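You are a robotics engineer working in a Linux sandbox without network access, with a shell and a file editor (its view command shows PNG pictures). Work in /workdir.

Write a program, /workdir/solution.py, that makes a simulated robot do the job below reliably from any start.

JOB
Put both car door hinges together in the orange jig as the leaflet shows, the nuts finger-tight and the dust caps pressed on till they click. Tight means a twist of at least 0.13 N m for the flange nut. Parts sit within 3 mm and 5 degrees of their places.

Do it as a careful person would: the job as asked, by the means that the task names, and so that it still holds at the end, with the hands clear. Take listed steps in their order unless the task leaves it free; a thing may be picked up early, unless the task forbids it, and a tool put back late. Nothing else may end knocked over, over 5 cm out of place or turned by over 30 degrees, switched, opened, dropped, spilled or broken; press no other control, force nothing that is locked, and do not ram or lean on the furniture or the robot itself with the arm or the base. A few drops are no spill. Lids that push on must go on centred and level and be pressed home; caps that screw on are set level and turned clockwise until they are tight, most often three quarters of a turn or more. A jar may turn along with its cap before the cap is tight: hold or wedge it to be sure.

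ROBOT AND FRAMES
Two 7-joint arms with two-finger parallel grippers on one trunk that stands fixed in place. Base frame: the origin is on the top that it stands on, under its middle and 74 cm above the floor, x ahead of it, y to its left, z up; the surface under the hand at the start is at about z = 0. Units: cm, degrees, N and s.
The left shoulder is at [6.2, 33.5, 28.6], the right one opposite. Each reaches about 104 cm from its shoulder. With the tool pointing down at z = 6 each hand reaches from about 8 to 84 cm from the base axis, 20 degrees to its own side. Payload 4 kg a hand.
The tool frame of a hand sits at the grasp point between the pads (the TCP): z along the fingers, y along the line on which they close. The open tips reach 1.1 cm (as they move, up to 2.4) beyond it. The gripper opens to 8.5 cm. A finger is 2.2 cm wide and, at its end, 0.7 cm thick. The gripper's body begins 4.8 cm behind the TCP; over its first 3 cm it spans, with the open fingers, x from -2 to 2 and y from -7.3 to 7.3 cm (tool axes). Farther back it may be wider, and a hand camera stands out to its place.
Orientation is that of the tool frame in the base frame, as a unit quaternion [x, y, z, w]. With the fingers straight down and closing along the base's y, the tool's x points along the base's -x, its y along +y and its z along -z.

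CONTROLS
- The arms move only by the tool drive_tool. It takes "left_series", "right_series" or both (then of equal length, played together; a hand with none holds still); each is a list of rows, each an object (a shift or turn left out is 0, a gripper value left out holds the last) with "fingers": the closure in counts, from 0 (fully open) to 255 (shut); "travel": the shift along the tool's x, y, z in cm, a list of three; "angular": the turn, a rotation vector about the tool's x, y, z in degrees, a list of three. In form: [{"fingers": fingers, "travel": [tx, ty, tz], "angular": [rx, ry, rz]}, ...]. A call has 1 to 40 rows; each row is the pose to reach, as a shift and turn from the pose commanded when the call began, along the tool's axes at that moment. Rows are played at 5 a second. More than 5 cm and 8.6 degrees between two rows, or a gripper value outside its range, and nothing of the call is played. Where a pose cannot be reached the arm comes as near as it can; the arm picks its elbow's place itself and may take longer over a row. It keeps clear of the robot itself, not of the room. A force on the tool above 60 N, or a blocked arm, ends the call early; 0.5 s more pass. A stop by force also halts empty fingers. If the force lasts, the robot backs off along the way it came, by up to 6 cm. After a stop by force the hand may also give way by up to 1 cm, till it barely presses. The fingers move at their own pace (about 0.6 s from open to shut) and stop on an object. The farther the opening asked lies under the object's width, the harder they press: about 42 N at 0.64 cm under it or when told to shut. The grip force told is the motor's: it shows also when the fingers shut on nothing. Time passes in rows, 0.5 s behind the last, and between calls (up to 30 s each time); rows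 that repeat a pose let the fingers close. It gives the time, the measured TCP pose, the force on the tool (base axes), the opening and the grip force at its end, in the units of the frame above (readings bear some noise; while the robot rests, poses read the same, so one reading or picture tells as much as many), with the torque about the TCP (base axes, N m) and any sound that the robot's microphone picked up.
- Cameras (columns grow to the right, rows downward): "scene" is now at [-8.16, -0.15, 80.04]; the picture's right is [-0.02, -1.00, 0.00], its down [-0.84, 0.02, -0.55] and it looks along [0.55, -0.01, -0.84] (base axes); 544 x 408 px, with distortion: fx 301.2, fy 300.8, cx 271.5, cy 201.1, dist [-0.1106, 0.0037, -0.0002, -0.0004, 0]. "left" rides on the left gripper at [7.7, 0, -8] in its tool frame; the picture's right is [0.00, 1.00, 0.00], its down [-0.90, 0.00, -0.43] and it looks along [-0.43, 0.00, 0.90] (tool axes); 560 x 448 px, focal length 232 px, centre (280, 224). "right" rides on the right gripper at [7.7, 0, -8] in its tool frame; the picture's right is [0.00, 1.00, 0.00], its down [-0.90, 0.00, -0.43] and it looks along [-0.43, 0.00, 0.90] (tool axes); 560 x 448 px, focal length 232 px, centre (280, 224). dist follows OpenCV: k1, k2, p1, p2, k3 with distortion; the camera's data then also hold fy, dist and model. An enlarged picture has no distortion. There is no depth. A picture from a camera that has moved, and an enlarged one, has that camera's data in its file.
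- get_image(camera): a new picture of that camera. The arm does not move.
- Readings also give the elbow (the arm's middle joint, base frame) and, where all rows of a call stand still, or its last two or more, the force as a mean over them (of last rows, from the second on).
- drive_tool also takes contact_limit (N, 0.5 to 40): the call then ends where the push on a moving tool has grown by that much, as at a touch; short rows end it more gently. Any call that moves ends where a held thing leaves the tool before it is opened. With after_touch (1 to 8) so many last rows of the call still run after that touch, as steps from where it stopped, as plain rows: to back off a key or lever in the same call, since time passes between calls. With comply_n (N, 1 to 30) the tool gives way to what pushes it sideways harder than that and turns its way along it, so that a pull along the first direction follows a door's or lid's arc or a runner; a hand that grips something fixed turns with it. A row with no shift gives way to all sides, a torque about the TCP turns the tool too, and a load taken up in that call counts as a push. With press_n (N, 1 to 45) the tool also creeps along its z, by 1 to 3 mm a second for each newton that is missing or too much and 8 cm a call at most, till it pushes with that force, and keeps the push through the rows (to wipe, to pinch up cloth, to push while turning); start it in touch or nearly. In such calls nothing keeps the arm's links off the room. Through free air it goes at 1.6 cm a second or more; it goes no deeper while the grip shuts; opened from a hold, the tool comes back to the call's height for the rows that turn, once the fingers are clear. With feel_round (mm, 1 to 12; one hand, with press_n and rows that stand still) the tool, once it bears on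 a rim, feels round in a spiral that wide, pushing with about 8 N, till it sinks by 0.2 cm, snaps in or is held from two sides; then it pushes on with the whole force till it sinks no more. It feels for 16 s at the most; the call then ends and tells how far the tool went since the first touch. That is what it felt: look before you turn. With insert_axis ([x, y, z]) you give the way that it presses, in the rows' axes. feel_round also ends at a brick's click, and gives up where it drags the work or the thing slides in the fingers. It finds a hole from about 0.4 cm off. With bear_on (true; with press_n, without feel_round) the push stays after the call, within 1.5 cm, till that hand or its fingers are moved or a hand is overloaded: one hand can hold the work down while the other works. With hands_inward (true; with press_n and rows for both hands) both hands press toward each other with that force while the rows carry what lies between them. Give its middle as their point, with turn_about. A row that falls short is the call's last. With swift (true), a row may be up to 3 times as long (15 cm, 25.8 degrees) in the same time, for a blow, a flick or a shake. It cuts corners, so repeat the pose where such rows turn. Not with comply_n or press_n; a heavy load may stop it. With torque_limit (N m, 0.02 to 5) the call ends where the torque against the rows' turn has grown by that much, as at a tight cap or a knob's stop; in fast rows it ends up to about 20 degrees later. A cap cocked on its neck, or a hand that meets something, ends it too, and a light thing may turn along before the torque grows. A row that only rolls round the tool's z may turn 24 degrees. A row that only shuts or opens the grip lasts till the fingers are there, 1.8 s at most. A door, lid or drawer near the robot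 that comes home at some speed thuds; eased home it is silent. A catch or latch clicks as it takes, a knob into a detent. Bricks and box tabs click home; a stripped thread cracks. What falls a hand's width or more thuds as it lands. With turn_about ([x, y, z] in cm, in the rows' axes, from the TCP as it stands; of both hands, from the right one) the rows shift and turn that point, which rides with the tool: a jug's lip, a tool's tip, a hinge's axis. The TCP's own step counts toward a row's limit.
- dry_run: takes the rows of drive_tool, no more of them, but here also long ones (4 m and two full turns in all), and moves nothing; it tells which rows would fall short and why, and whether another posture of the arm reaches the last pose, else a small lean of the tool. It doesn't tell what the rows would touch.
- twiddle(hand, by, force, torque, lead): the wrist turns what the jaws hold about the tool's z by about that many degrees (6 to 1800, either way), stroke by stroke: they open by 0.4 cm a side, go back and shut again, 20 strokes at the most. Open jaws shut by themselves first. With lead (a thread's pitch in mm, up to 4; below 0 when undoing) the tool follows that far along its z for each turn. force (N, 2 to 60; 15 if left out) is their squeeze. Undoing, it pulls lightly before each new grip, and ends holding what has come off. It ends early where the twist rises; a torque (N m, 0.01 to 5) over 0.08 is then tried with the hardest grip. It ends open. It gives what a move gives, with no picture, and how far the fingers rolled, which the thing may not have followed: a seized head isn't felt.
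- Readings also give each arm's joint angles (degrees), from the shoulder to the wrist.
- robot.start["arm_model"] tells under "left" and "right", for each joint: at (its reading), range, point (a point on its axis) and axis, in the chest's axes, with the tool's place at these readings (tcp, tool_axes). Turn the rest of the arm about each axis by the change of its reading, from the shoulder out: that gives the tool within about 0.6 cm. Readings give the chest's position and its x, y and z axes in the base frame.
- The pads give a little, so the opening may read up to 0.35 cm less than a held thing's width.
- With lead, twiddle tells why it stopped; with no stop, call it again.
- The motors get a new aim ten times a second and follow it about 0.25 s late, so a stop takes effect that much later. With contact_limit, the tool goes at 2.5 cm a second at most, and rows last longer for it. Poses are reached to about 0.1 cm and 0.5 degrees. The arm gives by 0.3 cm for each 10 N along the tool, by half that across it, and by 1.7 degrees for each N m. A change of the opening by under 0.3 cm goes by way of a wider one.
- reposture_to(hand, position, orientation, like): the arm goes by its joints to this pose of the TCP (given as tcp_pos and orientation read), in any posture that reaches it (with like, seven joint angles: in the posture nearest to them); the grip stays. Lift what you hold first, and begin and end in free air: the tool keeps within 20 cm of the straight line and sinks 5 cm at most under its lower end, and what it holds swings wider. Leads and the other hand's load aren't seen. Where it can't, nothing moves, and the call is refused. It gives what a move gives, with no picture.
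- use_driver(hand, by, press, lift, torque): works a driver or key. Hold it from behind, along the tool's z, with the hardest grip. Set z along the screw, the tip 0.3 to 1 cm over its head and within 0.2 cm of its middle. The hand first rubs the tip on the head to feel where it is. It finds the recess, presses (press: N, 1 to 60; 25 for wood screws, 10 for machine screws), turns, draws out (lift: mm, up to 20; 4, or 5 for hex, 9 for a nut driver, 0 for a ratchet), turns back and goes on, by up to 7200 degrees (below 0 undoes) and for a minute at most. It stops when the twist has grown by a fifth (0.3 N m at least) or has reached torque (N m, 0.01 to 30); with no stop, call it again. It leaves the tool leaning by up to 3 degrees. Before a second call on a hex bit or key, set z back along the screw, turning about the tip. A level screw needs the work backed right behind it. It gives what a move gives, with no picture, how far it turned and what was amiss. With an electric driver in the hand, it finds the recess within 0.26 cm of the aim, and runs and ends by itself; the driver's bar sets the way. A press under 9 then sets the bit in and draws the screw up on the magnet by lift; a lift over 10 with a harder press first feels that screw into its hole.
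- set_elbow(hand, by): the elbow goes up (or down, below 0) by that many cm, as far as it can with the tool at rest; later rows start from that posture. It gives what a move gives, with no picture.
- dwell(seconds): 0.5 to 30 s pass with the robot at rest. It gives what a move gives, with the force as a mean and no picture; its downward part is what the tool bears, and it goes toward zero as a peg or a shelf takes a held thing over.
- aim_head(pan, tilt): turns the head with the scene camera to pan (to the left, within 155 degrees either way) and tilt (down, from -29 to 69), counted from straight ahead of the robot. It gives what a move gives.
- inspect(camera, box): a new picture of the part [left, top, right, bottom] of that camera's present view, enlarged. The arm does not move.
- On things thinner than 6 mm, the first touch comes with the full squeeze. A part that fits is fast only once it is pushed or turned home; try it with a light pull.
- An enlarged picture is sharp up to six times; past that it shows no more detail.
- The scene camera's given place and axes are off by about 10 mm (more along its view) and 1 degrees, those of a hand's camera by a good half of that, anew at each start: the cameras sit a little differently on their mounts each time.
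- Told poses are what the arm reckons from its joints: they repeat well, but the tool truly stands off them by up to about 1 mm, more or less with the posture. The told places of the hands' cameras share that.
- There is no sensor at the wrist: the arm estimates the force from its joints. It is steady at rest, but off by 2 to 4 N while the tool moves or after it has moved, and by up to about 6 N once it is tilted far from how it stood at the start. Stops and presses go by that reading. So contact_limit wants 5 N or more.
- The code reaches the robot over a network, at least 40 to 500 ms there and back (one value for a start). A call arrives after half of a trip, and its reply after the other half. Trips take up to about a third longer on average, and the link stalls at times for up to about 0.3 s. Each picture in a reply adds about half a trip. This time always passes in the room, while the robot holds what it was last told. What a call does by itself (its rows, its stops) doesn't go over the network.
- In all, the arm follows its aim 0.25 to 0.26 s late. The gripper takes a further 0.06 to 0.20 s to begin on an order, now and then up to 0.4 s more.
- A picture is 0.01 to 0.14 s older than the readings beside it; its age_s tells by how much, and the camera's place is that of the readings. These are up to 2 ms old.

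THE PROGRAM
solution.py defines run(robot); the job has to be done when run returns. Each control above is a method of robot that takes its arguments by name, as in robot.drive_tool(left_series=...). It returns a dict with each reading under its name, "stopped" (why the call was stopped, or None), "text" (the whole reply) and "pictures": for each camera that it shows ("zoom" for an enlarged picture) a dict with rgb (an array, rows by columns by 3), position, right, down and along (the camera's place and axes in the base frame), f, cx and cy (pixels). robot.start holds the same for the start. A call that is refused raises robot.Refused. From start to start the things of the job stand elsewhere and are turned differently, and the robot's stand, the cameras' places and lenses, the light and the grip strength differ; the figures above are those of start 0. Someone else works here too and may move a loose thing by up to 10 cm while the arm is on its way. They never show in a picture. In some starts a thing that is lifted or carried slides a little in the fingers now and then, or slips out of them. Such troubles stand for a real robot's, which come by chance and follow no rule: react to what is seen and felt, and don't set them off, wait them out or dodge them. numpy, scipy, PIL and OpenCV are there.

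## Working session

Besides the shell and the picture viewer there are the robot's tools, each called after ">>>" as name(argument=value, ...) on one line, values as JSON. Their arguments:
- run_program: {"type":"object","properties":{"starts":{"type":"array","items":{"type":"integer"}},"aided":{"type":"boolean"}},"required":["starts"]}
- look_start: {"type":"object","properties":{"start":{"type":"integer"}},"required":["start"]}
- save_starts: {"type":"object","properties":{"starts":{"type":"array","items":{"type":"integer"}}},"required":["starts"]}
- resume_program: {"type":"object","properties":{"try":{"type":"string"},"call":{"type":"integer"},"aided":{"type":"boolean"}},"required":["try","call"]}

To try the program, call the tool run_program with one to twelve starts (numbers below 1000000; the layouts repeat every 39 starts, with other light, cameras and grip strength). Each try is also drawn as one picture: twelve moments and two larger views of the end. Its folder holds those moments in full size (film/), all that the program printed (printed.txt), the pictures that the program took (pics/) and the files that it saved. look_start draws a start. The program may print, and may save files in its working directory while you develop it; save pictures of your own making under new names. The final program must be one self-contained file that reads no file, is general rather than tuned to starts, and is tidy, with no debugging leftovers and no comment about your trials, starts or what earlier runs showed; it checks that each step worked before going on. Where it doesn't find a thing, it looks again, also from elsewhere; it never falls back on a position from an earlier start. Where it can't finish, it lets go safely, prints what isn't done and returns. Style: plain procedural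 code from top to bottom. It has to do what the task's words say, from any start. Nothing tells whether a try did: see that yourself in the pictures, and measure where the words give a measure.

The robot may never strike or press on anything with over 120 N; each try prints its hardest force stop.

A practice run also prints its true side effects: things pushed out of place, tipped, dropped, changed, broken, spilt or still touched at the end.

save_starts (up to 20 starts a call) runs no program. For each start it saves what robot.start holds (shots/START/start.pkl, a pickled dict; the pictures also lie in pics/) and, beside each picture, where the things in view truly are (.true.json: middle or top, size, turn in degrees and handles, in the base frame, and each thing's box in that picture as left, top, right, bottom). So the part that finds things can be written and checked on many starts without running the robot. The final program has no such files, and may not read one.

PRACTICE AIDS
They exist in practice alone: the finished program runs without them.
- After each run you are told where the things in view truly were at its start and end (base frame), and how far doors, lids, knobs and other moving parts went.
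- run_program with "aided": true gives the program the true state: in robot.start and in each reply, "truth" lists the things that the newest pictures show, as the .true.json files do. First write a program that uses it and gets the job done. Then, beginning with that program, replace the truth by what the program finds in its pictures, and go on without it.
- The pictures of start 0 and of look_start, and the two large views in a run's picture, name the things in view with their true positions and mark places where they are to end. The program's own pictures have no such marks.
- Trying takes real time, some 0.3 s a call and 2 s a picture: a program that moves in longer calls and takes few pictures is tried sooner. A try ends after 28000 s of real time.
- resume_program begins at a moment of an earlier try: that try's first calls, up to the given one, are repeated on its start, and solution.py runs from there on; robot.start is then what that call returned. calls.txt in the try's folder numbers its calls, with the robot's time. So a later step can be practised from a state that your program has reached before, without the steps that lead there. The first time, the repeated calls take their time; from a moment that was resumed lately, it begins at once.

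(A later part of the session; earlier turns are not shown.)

```bash
cd /workdir && cat src/g_scan.py
```

```text
# ---------------------------------------------------------------- finding the loose parts

ROUND = ('bush', 'nut', 'cap')
LEAVES = ('body', 'blue', 'yellow')
STOCK = dict(board=2, body=2, blue=1, yellow=1, bush=4, nut=2, cap=2)
SHARP = 0.06


def loose(cell, kind=None):
    return [thing for thing in cell['things'] if thing['kind'] in STOCK and 'side' not in thing and kind in (None, thing['kind'])]


def missing(cell, kind):
    return sum(thing['kind'] == kind for thing in cell['things']) < STOCK[kind]


def middle(kind, pose):
    corners = FORMS[kind]['hull']
    return carry(pose, (corners.min(0) + corners.max(0)) / 2)


def screens(things, point):
    """The things that may hide something at this point, as outline wants them."""
    return [(FORMS[thing['kind']], thing['pose'], -0.02) for thing in things
            if norm(thing['pose'][:2, 3] - point[:2]) < dict(jig=20, leaflet=45, board=9, wall=0, post=0, base=0).get(thing['kind'], 10)]


@lru_cache(None)
def attitudes(kind):
    """The turns, but for the heading, in which a thing may lie; the usual ones come first."""
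    if kind in ROUND:
        return [turn(x=tilt) for tilt in (0, 180, 22, 45, 68, 90, 112, 135, 158)]
    pieces = [ConvexHull(corners) for corners in FORMS[kind]['corners']]
    weight = np.average([piece.points.mean(0) for piece in pieces], axis=0, weights=[piece.volume for piece in pieces])
    hull, downs = ConvexHull(FORMS[kind]['hull']), [np.array([0, 0, -1.0])]
    for face, plane in zip(hull.simplices, hull.equations):
        shares = np.linalg.solve(np.r_[np.c_[hull.points[face].T, plane[:3]], [[1, 1, 1, 0]]], [*weight, 1])[:3]
        if shares.min() > 0 and max(down @ plane[:3] for down in downs) < 0.97:
            downs.append(plane[:3])
    return [turn(*Rotation.align_vectors([(0, 0, -1)], [down])[0].as_rotvec(degrees=True)) for down in downs]


def lay(view, kind, pose, things):
    """Slides a thing along the line of sight to where it rests on the table, a board or the jig."""
    centre = middle(kind, pose)
    corners = (carry(pose, FORMS[kind]['hull'])[::3] - centre) * [0.75, 0.75, 1]
    floors = columns([thing for thing in things if thing['kind'] in ('jig', 'board')])
    for level in (0, 0.77, 1.02, 1.55, 2.216, 3.52):
        place = on_level(view, project(view, centre), level - corners[:, 2].min())
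        if all(((corners + place) @ planes[:, :3].T + planes[:, 3]).max(1).min() > -0.15 for _, _, planes in floors):
            break
    return shift(*place - centre) @ pose


def trim_solid(corners, heights):
    """The corners of the part of a convex solid where the heights of its corners are positive."""
    keep = heights > 0
    shares = (heights[keep, None] / (heights[keep, None] - heights[~keep]))[..., None]
    return np.r_[corners[keep], (corners[keep, None] * (1 - shares) + corners[~keep] * shares).reshape(-1, 3)]


def silhouettes(view, step, shapes, level):
    """Where in the picture, thinned by step, the parts above this level of some (shape, pose, margin in cm) show."""
    mask = np.zeros(view['warmth'][::step, ::step].shape, np.uint8)
    for form, pose, margin in shapes:
        for corners in form['corners']:
            corners = carry(pose, corners)
            local = carry(inv(view['pose']), trim_solid(corners, corners[:, 2] - level))
            local = trim_solid(local, local[:, 2] - 1)
            if len(local):
                rim = cv2.convexHull(np.round(pixels(view, local) / step).astype(np.int32))
                cv2.fillConvexPoly(mask, rim, 1)
                cv2.polylines(mask, [rim], True, 1, int(np.clip(2 * margin * view['f'] / local[:, 2].max() / step, 1, 99)))
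    return mask > 0


def overlooked(view, points):
    """Tells which points are near enough, and seen steeply enough, to make out what lies there."""
    sights = view['pose'][:3, 3] - points
    return norm(sights) < np.minimum(75, sights[..., 2] / 0.47)


def strays(cell, view):
    """Marks in the view where the table, a board or the jig should show, and where something else does.

    Gives the patches of the latter as (area, points at table height), the largest first."""
    step = max(2, int(0.15 / grain(view, shift(*on_level(view, view['centre'], 0)))))
    uv = np.stack(np.meshgrid(*(np.arange(0, size, step) for size in view['rgb'].shape[1::-1])), -1)
    colour = np.log(cv2.GaussianBlur(view['rgb'].astype(np.float32), (0, 0), step * 0.6)[::step, ::step] + 4)
    jig = cell['jig']['pose']
    surfaces = [(jig, 0, cell['table'] + [[4.5], [-4.5]], None), (jig, 1.03, [(-11.8, -1.7), (11.8, 7.5)], 9)]
    surfaces += [(jig, 2.22, [(x - 3.7, 1.85), (x + 3.7, 4.8)], 0.35) for x in (-4.96, 4.96)]
    surfaces += [(board['pose'], 0.78, [(-4.7, -4.8), (4.7, 5.0)], 0.3) for board in loose(cell, 'board')]
    blinds = [(FORMS[thing['kind']], thing['pose'], 1.5 if thing['kind'] in BERTH else 0.25) for thing in cell['things'] if thing['kind'] != 'wall']
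    blinds += [(form, pose, swell + 0.25) for form, pose, swell in view['covers']]
    bare, odd = np.zeros((2, *colour.shape[:2]), bool)
    for frame, level, (low, high), shading in surfaces:
        points = on_level(view, uv, level)
        local = carry(inv(frame), points)[..., :2]
        free = ((local > low) & (local < high)).all(-1) & overlooked(view, points)
        if level == 1.03:
            free &= (np.abs(local) > (4.8, 0.8)).any(-1) & (norm(np.abs(local) - (6.157, 0)) > 0.9)
        if free.any():
            free &= ~silhouettes(view, step, blinds, level)
        if shading is None:
            odd |= free & (np.abs(colour[..., 0] - colour[..., 2] - cell['tone'][view['hand']][0] - 0.05) > 0.17)
        elif free.any():
            change = colour - np.median(colour[free], axis=0)
            odd |= free & ((np.ptp(change, axis=-1) > 0.3) | (np.abs(change[..., 1]) > shading))
        bare |= free
    view['marks'] = step, bare, odd
    labels, count = ndimage.label(ndimage.binary_closing(ndimage.binary_opening(odd, np.ones((2, 2))), iterations=2))
    patches = [on_level(view, uv[labels == k + 1], 0) for k in range(count)]
    areas = [len(patch) * (step * grain(view, shift(*patch.mean(0)))) ** 2 for patch in patches]
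    return sorted([(area, patch) for area, patch in zip(areas, patches) if area > 0.35], key=lambda pair: -pair[0])


def fill(view, kind, pose):
    """How much of a thing's silhouette is marked as odd, less how much of its close surroundings is."""
    step, bare, odd = view['marks']
    inner = silhouettes(view, step, [(FORMS[kind], pose, 0)], -1)
    away = ndimage.distance_transform_edt(~inner) * step * grain(view, pose)
    inside, around = bare & inner, bare & (away > 0.25) & (away < 0.7)
    return (odd & inside).sum() / max(inside.sum(), 0.25 * inner.sum(), 1) - (odd & around).sum() / max(around.sum(), 1)


def vacated(view, thing):
    """Tells whether much of a thing's silhouette is marked as bare."""
    step, bare, odd = view['marks']
    return (bare & ~odd)[silhouettes(view, step, [(FORMS[thing['kind']], thing['pose'], 0)], -1)].mean() > 0.35


def colour_odds(cell, view, kind, pose):
    """How well the colour suits a kind: bushes are warmer than the table and the other parts cooler; caps are dark and nuts bright.

    A board is the likelier the more of its pegs show a bush."""
    if kind == 'board':
        rings = project(view, carry(pose, [[(u, v, 2.1) for u, v in circle(0.9, x, y)] for x, y in PEGS]))
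        return 1 + 0.5 * (np.median(sample(view['warmth'], rings), axis=1) > cell['tone'][view['hand']][0] + 0.1).sum()
    inner = project(view, carry(pose, np.concatenate([0.8 * corners + 0.2 * corners.mean(0) for corners in FORMS[kind]['corners']])))
    warmth = np.median(sample(view['warmth'], inner)) - cell['tone'][view['hand']][0]
    dark = np.percentile(sample(view['smooth'], inner)[..., 1], 80) < np.median(view['smooth'][::8, ::8, 1])
    suits = warmth > 0.1 if kind == 'bush' else warmth < -0.05
    return suits * (0.35 if kind == ('nut' if dark else 'cap') else 1.0)


def candidate(cell, view, kind, pose, doubt, odds=1.0, pegged=False):
    """Fits a resting thing that may be doubt cm off; gives it with the evidence for it, which is 0 if it is not there."""
    form, fine, others = FORMS[kind], grain(view, pose), screens(cell['things'], pose[:3, 3])
    rock = 0 if min(lean(pose), 180 - lean(pose)) < 1 else 8
    spread = doubt, doubt, 0, rock, rock, dict(nut=10, bush=0, cap=0).get(kind, 5) + rock
    pose = refit([view], form, pose, spread, np.geomspace(max(doubt / 2, fine), 0.7 * fine, 3), others)
    if rock:
        pose = refit([view], form, lay(view, kind, pose, cell['things']), np.divide(spread, 3), (fine, 0.7 * fine), others)
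    share, count = support(view, form, pose, others)
    full = 1.0 if pegged else fill(view, kind, pose)
    odds *= (share > (0.48 if kind == 'cap' else 0.38) and full > 0.35) * colour_odds(cell, view, kind, pose)
    return dict(kind=kind, pose=pose, share=share, evidence=odds * full * (share - 0.25) * count * form['step'])


def quarter_turns(cell, view, pose):
    """Fits a board in each of the four ways in which its nearly square plate covers the same place."""
    return [candidate(cell, view, 'board', pose @ turn(z=angle), 0.4, 1 if angle else 1.05) for angle in range(0, 360, 90)]


def candidates(cell, view, kind, spot, reach, usual):
    """The best fits of a thing of this kind near a spot on the table, lying in the usual ways or in the others."""
    first = 2 if kind in ROUND and grain(view, shift(*spot)) < SHARP else 1
    ranked = []
    for attitude in attitudes(kind)[:first] if usual else attitudes(kind)[first:]:
        yaws = range(0, 360, 30) if kind in ROUND else range(0, 360, 10)
        if kind in ROUND and usual:
            yaws = (0, 15, 30, 45) if kind == 'nut' and lean(attitude) < 1 else (0,)
        centred = attitude @ shift(*-middle(kind, np.eye(4)))
        place = shift(*on_level(view, project(view, spot), -carry(centred, FORMS[kind]['hull'])[:, 2].min()))
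        spins = (0, 20, 40) if kind == 'nut' and not usual else (0,)
        poses = [place @ turn(z=yaw) @ centred @ turn(z=spin) for yaw in yaws for spin in spins]
        ranked += hunt(view, FORMS[kind], poses, reach, 0.08 if kind in ROUND else 0.2)[:2]
    poses = [pose for _, pose in sorted(ranked, key=lambda pair: -pair[0])[:5]]
    if kind == 'board':
        return [fit for pose in poses for fit in quarter_turns(cell, view, pose)]
    return [candidate(cell, view, kind, lay(view, kind, pose, cell['things']), 0.3) for pose in poses]


def shown(cell, view, points, margin=3):
    """Tells which points lie in the picture and behind neither the robot, the leaflet nor a fitted part."""
    seen = within(view, project(view, points), margin) & overlooked(view, points * [1, 1, 0])
    tall = [(FORMS[thing['kind']], thing['pose'], 0.3) for thing in cell['things'] if thing['kind'] == 'leaflet' or 'side' in thing]
    for form, place, swell in view['covers'] + tall:
        seen &= ~hidden(form, carry(inv(place), points), carry(inv(place), view['pose'][:3, 3]), swell)
    return seen


def in_sight(cell, view, kind, pose):
    corners = np.concatenate([corners[::max(1, len(corners) // 8)] for corners in FORMS[kind]['corners']])
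    return shown(cell, view, carry(pose, corners)).mean() > 0.8


def clash(fit, thing):
    """Tells whether a fit takes the place of a part or cuts into it."""
    apart = norm(middle(fit['kind'], fit['pose']) - middle(thing['kind'], thing['pose']))
    if thing['kind'] not in ROUND + LEAVES or fit['kind'] == 'board' or apart > 8:
        return fit['kind'] == thing['kind'] and apart < 8
    points = carry(inv(thing['pose']) @ fit['pose'], FORMS[fit['kind']]['points'])
    depth = np.min([(points @ planes[:, :3].T + planes[:, 3]).max(1) for planes in FORMS[thing['kind']]['solids']], axis=0)
    return apart < 1.7 or (depth < -0.15).mean() > 0.03


def admit(cell, view, fits):
    """Adds the best of the fits to the known things, unless it would take another thing's place."""
    fits = [fit for fit in fits if fit['evidence'] > 0 and in_sight(cell, view, fit['kind'], fit['pose'])
            and not any(clash(fit, thing) for thing in cell['things'])]
    cell['things'] += sorted(fits, key=lambda fit: fit['evidence'])[-1:]
    return bool(fits)


def without(things, *gone):
    return [thing for thing in things if not any(thing is other for other in gone)]


def scan(cell, view):
    """Brings the known things up to date with a view, and the list of spots where something unknown shows.

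    A thing that is not made out again stays on the list until its place is seen bare or taken."""
    stale = [thing for thing in loose(cell) if in_sight(cell, view, thing['kind'], thing['pose'])]
    cell['things'] = without(cell['things'], *stale)
    strays(cell, view)
    for thing in stale:
        if thing['kind'] not in ROUND:
            kind, pose = thing['kind'], thing['pose']
            fits = quarter_turns(cell, view, pose) if kind == 'board' else [candidate(cell, view, kind, pose, 0.4)]
            admit(cell, view, [fit for fit in fits if fit['share'] > 0.48])
    unexplained = []
    while True:
        patches = strays(cell, view)
        pegs = [board['pose'] @ shift(x, y, 2.065) @ turn(x=over) for board in loose(cell, 'board') for (x, y), over in zip(PEGS, (0, 180))]
        found = False
        for peg in pegs:
            if all(norm(bush['pose'][:2, 3] - peg[:2, 3]) > 1 for bush in loose(cell, 'bush')) and in_sight(cell, view, 'bush', peg):
                ways = ((0, 1), (180, 0.7 * (grain(view, peg) < SHARP)))
                found |= admit(cell, view, [candidate(cell, view, 'bush', peg @ turn(x=over) @ shift(z=-0.515), 0.2, odds, True) for over, odds in ways])
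        for area, patch in [] if found else patches:
            if all(norm(patch.mean(0) - spot) > 0.7 for spot, _ in unexplained):
                if explain(cell, view, area, patch, stale):
                    break
                unexplained.append((patch.mean(0), area))
        else:
            if not found:
                break
    for thing in stale:
        if missing(cell, thing['kind']) and not any(clash(thing, other) for other in cell['things']):
            if vacated(view, thing):
                cell['lost'][thing['kind']] = thing['pose'][:3, 3]
            else:
                cell['things'].append(thing)
    cell['unexplained'] = [spot for spot in cell['unexplained'] if not in_sight(cell, view, 'cap', shift(*spot))]
    cell['unexplained'] += [spot for spot, area in unexplained if area > 1.5]


def explain(cell, view, area, patch, stale):
    """Tries the kinds of things on a patch, the large ones first, and tells whether one was found.

    From one side a small part may look the same upright and lying, so the way it lay when last seen is favoured."""
    spot, size = (patch.min(0) + patch.max(0)) / 2, norm(np.ptp(patch, axis=0)) / 2
    tipped = [thing for thing in stale if thing['kind'] in ROUND and lean(thing['pose']) > 1
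              and norm(on_level(view, project(view, thing['pose'][:3, 3]), 0) - spot) < size + 1]
    for kinds, least, reach in ((('board',), 45, size - 5), (LEAVES, 6, size - 1), (ROUND, 0, size - 1)):
        if area > least:
            fits = [fit for kind in kinds for fit in candidates(cell, view, kind, spot, np.clip(reach, 1.7, 12), True)]
            sure = any(fit['evidence'] > 0 and fit['share'] > (0.68 if kinds is ROUND else 0.5) for fit in fits)
            if (not sure or any(lean(thing['pose']) < 179 for thing in tipped)) and 1.5 < area < 50 and grain(view, shift(*spot)) < SHARP:
                fits += [fit for kind in kinds if missing(cell, kind)
                         for fit in candidates(cell, view, kind, spot, np.clip(reach, 1.2, 4), False)]
            fits += [candidate(cell, view, thing['kind'], thing['pose'], 0.3) for thing in tipped if kinds is ROUND]
            for fit in fits:
                tilt = lean(fit['pose'])
                as_before = any(thing['kind'] == fit['kind'] and abs(lean(thing['pose']) - tilt) < 20 for thing in tipped)
                fit['evidence'] *= 1.1 if as_before else 1 if tilt < 1 else 0.9 if tilt > 179 else 0.75
            if admit(cell, view, fits):
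                return True
    return False


def search(cell, kinds, centre, spread):
    """Looks over the table, first within about spread cm of the centre, until all things of these kinds are known."""
    grid = np.stack(np.meshgrid(*(np.arange(low + 4, high - 4, 3.0) for low, high in cell['table'].T), 0), -1).reshape(-1, 3)
    spots = carry(cell['jig']['pose'], grid)
    tall = [thing for thing in cell['things'] if thing['kind'] in BERTH]
    for _, _, planes in columns(tall):
        spots = spots[(spots @ planes[:, :3].T + planes[:, 3]).max(1) > 0]
    spots = spots[np.min([norm(spots - shoulder(hand)) for hand in cell['hands']], axis=0) < 100]
    doubt = np.exp(-(norm(spots - centre) / spread) ** 2) + 0.03 * np.exp(-(norm(spots - cell['jig']['pose'][:3, 3]) / 45) ** 2)
    fields = np.exp(-(norm(spots[:, None] - spots) / 17) ** 4)
    eyes, tried = [], []
    for _ in range(18):
        if not any(missing(cell, kind) for kind in kinds):
            return
        here = tool(cell, cell['working'] or cell['hands'][0])[:3, 3]
        worth = fields @ doubt / (1 + norm(spots - here) / 100)
        odd = [spot for spot in cell['unexplained'] if all(norm(spot - other) > 3 for other in tried)]
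        if odd and worth.max() < 12:
            point, distance, span = min(odd, key=lambda spot: norm(spot - centre)), 22, 26
            tried.append(point)
        else:
            point, distance, span = spots[worth.argmax()], 45, 60
            doubt *= 1 - 0.4 * fields[worth.argmax()]
        hand = aim_at(cell, point, distance, cell['hands'], shun=eyes)
        if hand:
            view = snap(cell, hand, point, span)
            scan(cell, view)
            eyes.append(view['pose'][:3, 3])
            doubt[shown(cell, view, spots, 30)] *= 0.1
```

```bash
cd /workdir && cat src/h_plan.py src/b_forms.py src/f_setup.py
```

```text
# ---------------------------------------------------------------- choosing grasps

HOVER = 8.0
SPINS = np.arange(0, 360, 15)
# A point between the two faces, their lowest and highest z, the directions to close along (None: any), the width,
# how far the tips should go beyond the point, and a penalty.
PINCHES = dict(
    body=[((x, 2.47, 2.9), (0, 3.6), (90, 270), 0.58, 0.75, abs(x) / 4) for x in (0, -1.9, 1.9)] +
         [((0, 2.47, 2.9), (0.2, 3.4), (0, 180), 6.32, 0.75, 3), ((0, 2.47, 1.5), (0.2, 3.4), (0, 180), 6.32, 0.3, 5),
          ((0, 0, 2.7), (1.1, 3.2), None, 1.18, 0.75, 6)],
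    bush=[((0, 0, 0.78), (0.4, 0.97), None, 1.58, 0.3, 0), ((0, 0, 0.18), (0.07, 0.33), None, 2.38, 0.35, 1)],
    nut=[((0, 0, 0.72), (0.21, 1.02), range(30, 360, 60), 1.7, 0.2, 0), ((0, 0, 0.72), (0.21, 1.02), None, 1.96, 0.2, 4),
         ((0, 0, 0.1), (0.02, 0.19), None, 2.06, 0.5, 3)],
    cap=[((0, 0, 0.8), (0, 1.28), None, 2.49, 0.3, 0)],
    **{kind: [((4.07 * s, y, 3.2), (0, 4), (0, 180), 0.6, 0.9, abs(y + 1.4) / 2) for y in (-1.4, -3.3)] +
             [((4.07 * s, -1.89, z), (0.2, 3.8), (90, 270), 5.32, 0.75, 8 - 1.5 * z) for z in (3.2, 1.6)] +
             [((0, 0, 0.9), (0, 1.47), (90 - 19 * s, 270 - 19 * s), 2.89, 0.5, 8)] for kind, s in (('blue', -1), ('yellow', 1))})


def grasps(part, tilts):
    """Ways to pinch a part with the tool tilted about the closing line: the tool's poses, the widths and the costs.

    The pads have to overlap the faces well, or they slip off as they squeeze."""
    pose, found = part['pose'], []
    level = np.degrees(np.arctan2(pose[2, 0], -pose[2, 1])) if 1 < lean(pose) < 179 else 0
    for centre, span, angles, width, depth, penalty in PINCHES[part['kind']]:
        faces = carry(pose, [(*centre[:2], z) for z in np.linspace(*span, 7)])
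        variants = [(tilt, aside, back) for tilt in tilts for aside in ((0, -0.4, 0.4, -0.8, 0.8) if any(tilts) else (0,))
                    for back in np.arange(-0.2, depth + 0.11, 0.1 if depth < 0.6 else 0.2)]
        local = np.array([turn(y=tilt) @ shift(aside, 0, depth - back - fingertip(width)) for tilt, aside, back in variants])
        costs = np.array([penalty + abs(aside) + 4 * abs(back) for _, aside, back in variants])
        for angle in level + SPINS if angles is None else angles:
            across = pose[:3, :3] @ turn(z=angle)[:3, 0]
            if abs(across[2]) < 0.2:
                frame = shift(*carry(pose, centre))
                down = across * across[2] - (0, 0, 1)
                frame[:3, :3] = np.c_[np.cross(across, down / norm(down)), across, down / norm(down)]
                poses = frame @ local
                seen = (faces - poses[:, None, :3, 3]) @ poses[:, :3, :3]
                overlap = np.minimum(fingertip(width) - seen[..., 2], 1.1 - np.abs(seen[..., 0])).max(1)
                firm = overlap > 0.32
                found.append((poses[firm], np.full(firm.sum(), width), (costs + 120 * np.maximum(0, 0.48 - overlap) ** 2)[firm]))
    return [np.concatenate(column) for column in zip(*found)] if found else (np.zeros((0, 4, 4)), np.zeros(0), np.zeros(0))


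def slant_cost(cosines):
    slants = np.degrees(np.arccos(np.clip(cosines, -1, 1)))
    return np.where(slants > 71, np.inf, (slants / 25) ** 2)


def reach_cost(hand, poses, start):
    """What it costs to work at these tool poses and above them, coming from start."""
    return 2 * np.maximum(strain(hand, poses), strain(hand, shift(z=HOVER) @ poses)) \
        + np.abs(posture(hand, poses) - posture(hand, start[None])).max(1) / 90


def squeeze_cost(hand, poses, width, gap, things):
    """What it costs that the hand, open or shut, comes close to things at these poses; infinite where it touches them."""
    costs = np.full(len(poses), np.inf)
    clear = room(hand, poses, np.r_[hand_balls(gap), hand_balls(round(width + 0.12, 2))], things, 0.1) > 0.03
    if clear.any():
        costs[clear] = 25 * (0.4 - room(hand, shift(z=0.5) @ poses[clear], hand_balls(gap), things, 0.4))
    return costs


def best_place(cell, job, goals, things, limit=np.inf):
    """The cost and the tool pose of the best way to hold the pinched part at one of the goals (poses, costs)."""
    places = goals[0] @ inv(job['hold'])
    able = np.flatnonzero((np.abs(places[:, 2, 1]) < 0.2) & (places[:, 2, 2] < -0.32))
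    if len(able):
        costs = goals[1][able] + reach_cost(job['hand'], places[able], job['grasp'])
        first = [k for k in np.argsort(costs)[:30] if costs[k] < limit]
        if first:
            costs = costs[first] + squeeze_cost(job['hand'], places[able[first]], job['width'], job['gap'], things)
            return costs.min(), places[able[first[costs.argmin()]]]
    return np.inf, None


def plan(cell, part, goals, tilts=(0,), hands=None, ghosts=()):
    """The cheapest way to pinch a part and to hold it at one of the goals (poses, costs), or None."""
    poses, widths, costs = grasps(part, tilts)
    if not len(poses) or not len(goals[0]):
        return None
    ups = np.unique(goals[0][:, 2, :3].round(3), axis=0) @ part['pose'][:3, :3].T
    costs = costs + slant_cost(-poses[:, 2, 2]) + slant_cost((-poses[:, :3, 2] @ ups.T).max(1))
    things, options = [*cell['things'], *ghosts], []
    for width in np.unique(widths):
        edges = [(x, side * (width / 2 + 0.1), fingertip(width), 0) for x in np.linspace(-1.1, 1.1, 7) for side in (-1, 1)]
        sketch = np.r_[edges, hand_balls(round(width + 0.55, 2))[::11]]
        costs[widths == width] += np.where(clearance(poses[widths == width], sketch, things, 0.1) > 0.03, 0, np.inf)
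    for hand in hands or cell['hands']:
        totals = costs + reach_cost(hand, poses, tool(cell, hand)) + 1.5 * (hand != cell['working'])
        for other, pose in cell['failed']:
            alike = (poses[:, :3, :3] * pose[:3, :3]).sum(1) > 0.95
            totals += (other == hand) * (norm(poses[:, :3, 3] - pose[:3, 3]) < 2) * (alike @ [0, 2, 3] + 1)
        options += [(totals[k], hand, k) for k in np.flatnonzero(np.isfinite(totals))]
    best = dict(cost=np.inf)
    for cost, hand, k in sorted(options)[:3000]:
        if cost + goals[1].min() >= best['cost'] - 1:
            break
        job = dict(hand=hand, part=part, grasp=poses[k], width=widths[k], hold=inv(poses[k]) @ part['pose'])
        if carry(job['hold'], FORMS[part['kind']]['hull'])[:, 2].min() < -4.2:
            continue
        squeeze, job['gap'] = min((squeeze_cost(hand, poses[k:k + 1], widths[k], gap, things)[0], gap)
                                  for gap in np.round(widths[k] + np.array([0.9, 0.55]), 2))
        if cost + squeeze < best['cost']:
            more, job['place'] = best_place(cell, job, goals, without(things, part), best['cost'] - cost - squeeze)
            best = min(best, job | dict(cost=cost + squeeze + more), key=lambda job: job['cost'])
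    return best if 'hand' in best else None


def free_spots(cell, hand):
    """Open places on the table, near the jig, where this hand works with ease, each with its cost."""
    grid = np.stack(np.meshgrid(np.arange(-42.0, 43, 2), np.arange(-26.0, 27, 2), 0), -1).reshape(-1, 3)
    spots = carry(cell['jig']['pose'], grid[(grid[:, :2] > cell['table'][0] + 10).all(1)])
    clear = np.full(len(spots), 11.0)
    for _, _, planes in columns(cell['things']):
        clear = np.minimum(clear, (spots @ planes[:, :3].T + planes[:, 3]).max(1))
    for spot in cell['unexplained']:
        clear = np.minimum(clear, norm(spots - spot) - 2)
    strains = {other: strain(other, np.array([shift(*spot + (0, 0, 5)) @ turn(z=np.degrees(np.arctan2(*(spot - shoulder(other))[1::-1]))) @ DOWN
                                              for spot in spots])) for other in cell['hands']}
    costs = np.where(clear > 5, 0.8 * (11 - clear), np.inf) + 0.08 * norm(spots - cell['jig']['pose'][:3, 3]) \
        + 2 * strains[hand] + np.minimum(np.max(list(strains.values()), axis=0), 3)
    chosen = []
    while len(chosen) < 10 and np.isfinite(costs.min()):
        chosen.append((spots[costs.argmin()], costs.min()))
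        costs[norm(spots - chosen[-1][0]) < 9] = np.inf
    return chosen


def resting_places(cell, hand, kind, stance, up):
    """Goals (poses, costs) for setting a part down in the open in one of the turns of a stance.

    If its axis up then lies level or points down, it is headed so that a hand can come at it from that side."""
    centred = [way @ shift(*-middle(kind, np.eye(4))) for way in stance]
    resting = [shift(z=-carry(way, FORMS[kind]['hull'])[:, 2].min()) @ way for way in centred]
    axis, goals = stance[0][:3, :3] @ up, []
    halfway = turn(z=np.degrees(np.arctan2(axis[1], axis[0]))) @ turn(y=min(45, np.degrees(np.arccos(np.clip(axis[2], -1, 1))) / 2))
    for spot, cost in free_spots(cell, hand):
        for yaw in range(0, 360, 30):
            frame = shift(*spot) @ turn(z=yaw)
            nexts = np.array([frame @ halfway @ shift(z=3) @ turn(z=half) @ DOWN for half in (0, 180)])
            later = min(20, *(2 * strain(other, nexts).min() for other in cell['hands'])) if axis[2] < 0.4 else 0
            goals += [(shift(z=drop) @ frame @ way, cost + later + 5 * drop) for drop in (0, 0.3, 0.6, 0.9, 1.2) for way in resting]
    return np.array([pose for pose, _ in goals]).reshape(-1, 4, 4), np.array([cost for _, cost in goals])


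def plan_hop(cell, part, up):
    """A plan to set the part down in the open with its axis up nearer to upright, or at least no farther from it; or None.

    Where the hand cannot turn a small part all the way, it lets go of it leaning, so that it tips the rest."""
    kind, now = part['kind'], part['pose'][2, :3]
    if kind in ROUND:
        leans = (0, 30, *dict(bush=(45, 60, 70), nut=(45, 90), cap=(90,))[kind], 180) if up[2] > 0 else (180, 135, 110, 100, 90, 0)
        stances = [[turn(x=tilt) @ turn(z=spin) for spin in (SPINS if tilt % 180 else [0])] for tilt in leans]
    else:
        stances = [[attitude] for attitude in sorted(attitudes(kind), key=lean)]
    for stance in stances:
        if stance[0][2, :3] @ up > now @ up - 0.3 and max(way[2, :3] @ now for way in stance) > -0.55:
            jobs = [plan(cell, part, resting_places(cell, hand, kind, stance, up), range(-70, 71, 10), [hand]) for hand in cell['hands']]
            if any(jobs):
                return min(filter(None, jobs), key=lambda job: job['cost'])
    return None


# ---------------------------------------------------------------- where the parts belong

PIN = 4.955, 3.363
PITCH = 1.5
# For each step of the leaflet: its name, the kinds for the left and the right hinge, and the part's place over the pin's axis.
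STEPS = (('body leaf', ('body', 'body'), shift(z=2.216)),
         ('lower bush', ('bush', 'bush'), shift(z=3.27)),
         ('door leaf', ('blue', 'yellow'), shift(z=3.62)),
         ('upper bush', ('bush', 'bush'), shift(z=5.44) @ turn(x=180)),
         ('flange nut', ('nut', 'nut'), shift(z=5.44)),
         ('dust cap', ('cap', 'cap'), shift(z=5.7)))


def fitted(cell, side):
    return [thing for thing in cell['things'] if thing.get('side') == side]


def seat(cell, side, place):
    """The pose of a part that has this place on the left (-1) or the right (1) hinge."""
    pin = cell['jig']['pose'] @ shift(side * PIN[0], PIN[1])
    if fitted(cell, side):
        pin[:2, 3] = fitted(cell, side)[0]['pose'][:2, 3]
    return pin @ place


def plan_fit(cell, part, goal):
    """A plan to take a part that stands the right way up straight to its goal with the tool pointing down, or None.

    An upper bush is let go just above its seat, since the fingers that hold its flange meet the door leaf first."""
    if part['pose'][2, 2] * goal[2, 2] < 0.995:
        return None
    poses = np.array([shift(z=0.25 * (goal[2, 2] < 0)) @ goal @ turn(z=spin) for spin in (SPINS if part['kind'] in ROUND else [0])])
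    job = plan(cell, part, (poses, np.zeros(len(poses))))
    return job and job | dict(direct=True)


# ---------------------------------------------------------------- the things of the job

def body_leaf():
    """Origin: the foot of the pin. The plate stands on the +y side."""
    plate = solid([(s * x, y, z) for s in (-1, 1) for y in (2.18, 2.76)
                   for x, z in ((3.0, 0), (3.16, 0.16), (3.16, 3.48), (3.0, 3.64))])
    lug = prism([p for p in circle(1.44) if p[1] < 0.01] + [(-1.67, 2.18), (1.67, 2.18)], 0, 1.05)
    holes = [line_loop([(x + u, y, 2.445 + v) for u, v in circle(0.44)], (0, facing, 0))
             for x in (-2.09, 2.09) for y, facing in ((2.18, -1), (2.76, 1))]
    return shape([plate, lug, lathe((0.59, 1.05), (0.59, 3.2)), lathe((0.49, 3.2), (0.49, 4.31), (0.4, 4.43)), *holes])


def door_leaf(side):
    """Origin: the foot of the bore. The plate stands on the given side in x."""
    plate = solid([(side * x, y, z) for x in (3.77, 4.37) for y, z in
                   ((-4.39, 0), (-4.55, 0.16), (-4.55, 3.88), (-4.39, 4.04), (0.61, 0), (0.77, 0.16), (0.77, 3.88), (0.61, 4.04))])
    arm = prism(circle(1.446) + [(side * 3.77, -2.38), (side * 3.77, -0.255)], 0, 1.47)
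    holes = [line_loop([(side * x, y + u, 2.5 + v) for u, v in circle(0.45)], (side * facing, 0, 0))
             for y in (-3.52, -0.23) for x, facing in ((3.77, -1), (4.37, 1))]
    return shape([plate, arm, ring(0.896, 1.47), ring(0.896, 0, up=-1), ring(0.55, 1.49, side * 2.576, -0.794), *holes])


def jig_plate():
    """Origin: on the table between the two dots. x runs from LEFT to RIGHT, y toward the nests."""
    label = line_loop([(-4.577, -0.652, 1.06), (4.577, -0.652, 1.06), (4.577, 0.652, 1.06), (-4.577, 0.652, 1.06)], (0, 0, 1))
    pieces = [box(-12.05, 12.05, -1.93, 7.715, 0, 1.02), label]
    blocks = ((1.01, 8.92, 1.6, 6.925, 1.02, 2.216), (1.045, 1.58, 4.83, 6.89, 2.216, 3.52), (8.24, 8.89, 4.83, 6.89, 2.216, 3.52),
              (1.78, 2.886, 4.83, 5.34, 2.216, 3.52), (7.05, 8.16, 4.83, 5.34, 2.216, 3.52), (1.78, 8.16, 6.39, 6.89, 2.216, 3.52),
              (7.98, 10.13, -1.27, 1.49, 1.02, 2.21), (8.0, 8.506, -1.2, 0.5, 2.21, 4.6), (9.585, 10.08, -1.2, 0.5, 2.21, 4.6),
              (8.71, 9.39, -1.2, 1.49, 2.21, 3.58))
    for side in (-1, 1):
        pieces += [box(side * x0, side * x1, *rest) for x0, x1, *rest in blocks]
        pieces += [ring(0.7, 1.06, side * 6.157)] + [lathe((0.6, 1.02), (0.6, 1.11), (0.42, 1.5), x=side * 11.145, y=y) for y in (2.384, 6.564)]
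    return shape(pieces, 0.25)


def peg_board():
    """Of the pegs only the tops count as edges, since bushes may hide the rest."""
    plate = box(-4.95, 4.95, -5.07, 5.25, 0, 0.77)
    whole = shape([plate] + [lathe((r, z0), (r, z1), x=x, y=y) for x, y in PEGS for r, z0, z1 in ((0.85, 0.77, 1.55), (0.55, 1.55, 2.1))])
    return shape([plate] + [ring(0.55, 2.1, x, y) for x, y in PEGS], 0.3) | {key: whole[key] for key in ('solids', 'corners', 'hull', 'balls')}


def gripper(gap):
    """The open gripper in its tool frame, as boxes."""
    tip, inner = fingertip(gap), gap / 2
    pieces = [box(2.8, 9.0, -1.9, 1.9, -12, -7.2), box(-3.9, 3.9, -4.3, 4.3, -15, -7.5)]
    for s in (-1, 1):
        pieces += [box(-1.1, 1.1, s * inner, s * (inner + 0.7), tip - 3.8, tip),
                   box(-1.1, 1.1, s * (inner + 0.7), s * (inner + 1.35), tip - 3.8, tip - 0.7),
                   solid([(x, s * y, z) for x in (-1.9, 1.9) for y, z in
                          ((inner + 0.4, tip - 3.3), (inner + 1.5, tip - 3.0), (inner + 3.6, tip - 4.7), (7.3, -7), (7.3, -9), (0.5, -9))])]
    return pieces


def fingertip(gap):
    """How far the fingertips reach beyond the TCP at this opening."""
    return np.sqrt(32.66 - (gap / 2 - 0.58) ** 2) - 3.315


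PEGS = ((-2.72, -2.67), (2.72, -2.67))
FORMS = dict(
    body=body_leaf(), blue=door_leaf(-1), yellow=door_leaf(1), jig=jig_plate(), board=peg_board(),
    bush=shape([lathe((1.13, 0), (1.2, 0.07), (1.2, 0.33), (1.13, 0.4)), lathe((0.8, 0.4), (0.8, 0.97), (0.74, 1.03)),
                ring(0.68, 1.03), ring(0.68, 0, up=-1)], 0.1),
    nut=shape([lathe((1.0, 0), (1.04, 0.04), (1.04, 0.17), (1.0, 0.21)), prism(circle(0.98, sides=6), 0.21, 1.02),
               ring(0.526, 1.02), ring(0.526, 0, up=-1)], 0.1),
    cap=shape([lathe((1.245, 0), (1.245, 1.28), (1.1, 1.48), (0.8, 1.58), (0.3, 1.65)), ring(1.07, 0, up=-1)], 0.1),
    tip=shape([lathe((0.49, 3.9), (0.49, 4.31), (0.4, 4.43))], 0.05),
    leaflet=shape([solid([(x, y, z) for x in (-21, 21) for y, z in ((-9.3, 0), (-9.1, 0), (5.3, 26.5), (5.5, 26.4))]),
                   box(-21, 21, -9.1, 9.7, 0, 0.2)], 0.8),
    post=shape([lathe((4.9, 0), (4.9, 9)), box(-9.5, 8.3, -2.5, 2.5, 9, 12.3),
                solid([(u, v, z) for x, z in ((-6, 12), (-10, 72)) for u, v in circle(3, x, sides=8)])], 2),
    wall=shape([box(-150, 150, 0, 40, 0, 150)], 99),
    base=shape([lathe((5.0, 0), (5.0, 22), (6.5, 24), (6.5, 34))], 2))


# ---------------------------------------------------------------- getting ready

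def new_cell(robot):
    """All that the program knows about the robot and its table."""
    cell = dict(robot=robot, told=robot.start, working=None, held=None, clicked=False, aim={}, mount={}, trim={}, tone={},
                things=[dict(kind='post', pose=np.eye(4))], failed=[], unexplained=[], lost={})
    for hand in HANDS:
        cell['things'].append(dict(kind='base', pose=shift(*shoulder(hand)[:2])))
        cell['aim'][hand] = tool(cell, hand)[:3, 3]
        cell['mount'][hand] = inv(tool(cell, hand)) @ view_of(robot.start['pictures'][hand])['pose']
        cell['trim'][hand] = np.eye(4)
    return cell


def set_up(cell):
    """Parks the arms, finds the table, the jig and the leaflet from the head, and calibrates the hands' cameras.

    An arm that stands close to the wall behind the table has no room for its elbow and stays parked."""
    for hand in sorted(HANDS, key=lambda hand: -HANDS[hand] * tool(cell, hand)[1, 3]):
        park(cell, hand)
    views, jig = [], None
    for pan, tilt in ((0, 69), (0, 50), (30, 60), (-30, 60), (0, 60)):
        command(cell, 'aim_head', pan=pan, tilt=tilt)
        views.append(view_of(cell['robot'].get_image(camera='scene')['pictures']['scene']))
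        fit = find_jig(views[-1], table_tone(views[-1])[0]) if jig is None else None
        if fit is not None:
            jig = shift(*on_level(views[-1], project(views[-1], fit[:3, 3]), 0)) @ turn(z=heading(fit))
        if jig is not None and len(views) > 1 and pan == 0:
            break
    else:
        raise RuntimeError('the jig was not found')
    bounds = np.array([table_bounds(view, jig) for view in views])
    cell['table'] = np.array([bounds[:, 0].min(0), bounds[:, 1].max(0)])
    leaflet = max((find_leaflet(view, jig) for view in views), key=lambda pair: pair[0])[1]
    wall = jig @ shift(y=cell['table'][1, 1])
    cell['jig'] = dict(kind='jig', pose=jig)
    behind = [dict(kind=kind, pose=pose) for kind, pose in (('wall', wall), ('leaflet', leaflet)) if pose is not None]
    cell['things'] += [cell['jig'], *behind]
    cell['hands'] = [hand for hand in HANDS if carry(inv(wall), shoulder(hand))[1] < -18]
    views = []
    for hand in cell['hands']:
        views += calibrate(cell, hand)
        for thing in behind:
            thing['pose'] = cell['jig']['pose'] @ inv(jig) @ thing['pose']
        jig = cell['jig']['pose']
    return views


def calibrate(cell, hand):
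    """Looks at the jig from three sides, to learn both where it is and how the camera sits on this hand."""
    views, fits = [], []
    for distance, roll, aside in ((40, 0, 13), (27, 60, -8), (27, -60, -8), (30, 0, 0), (36, 90, 8), (36, -90, 8)):
        middle = carry(cell['jig']['pose'], (0, 2.9, 1))
        like = shift(*middle + [0, 0, distance]) @ turn(z=polar(hand, shift(*middle) @ DOWN)[0] + roll) @ DOWN
        if not aim_at(cell, middle + aside * HANDS[hand] * like[:3, 1], distance, [hand], like, [view['pose'][:3, 3] for view in views]):
            continue
        view = snap(cell, hand, middle, distance + 10)
        if hand not in cell['tone']:
            cell['tone'][hand] = table_tone(view)
        fit = find_jig(view, cell['tone'][hand][0])
        if fit is not None:
            views, fits = views + [view], fits + [fit]
        if len(views) == 3:
            break
    else:
        raise RuntimeError(f'the {hand} camera did not get three views of the jig')
    rough = cell['jig']['pose']

    def placed(numbers):
        return nudge(numbers[:6]), rough @ shift(*numbers[6:8]) @ turn(z=numbers[8])

    def misses(numbers):
        trim, jig = placed(numbers)
        marks = FORMS['jig']['points'][::40]
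        return np.concatenate([project(view | dict(pose=view['told'] @ trim), carry(jig, marks)) - project(view, carry(fit, marks))
                               for view, fit in zip(views, fits)]).ravel()

    def scene(numbers):
        trim, jig = placed(first + numbers)
        return [(view | dict(pose=view['told'] @ trim), FORMS['jig'], jig, ()) for view in views]

    first = least_squares(lambda numbers: np.r_[misses(numbers), numbers[:6]], np.zeros(9), loss='soft_l1').x
    cell['trim'][hand], cell['jig']['pose'] = placed(first + settle(scene, np.full(9, 0.3), (0.1, 0.06, 0.04, 0.03)))
    return [view | dict(pose=view['told'] @ cell['trim'][hand]) for view in views]
```

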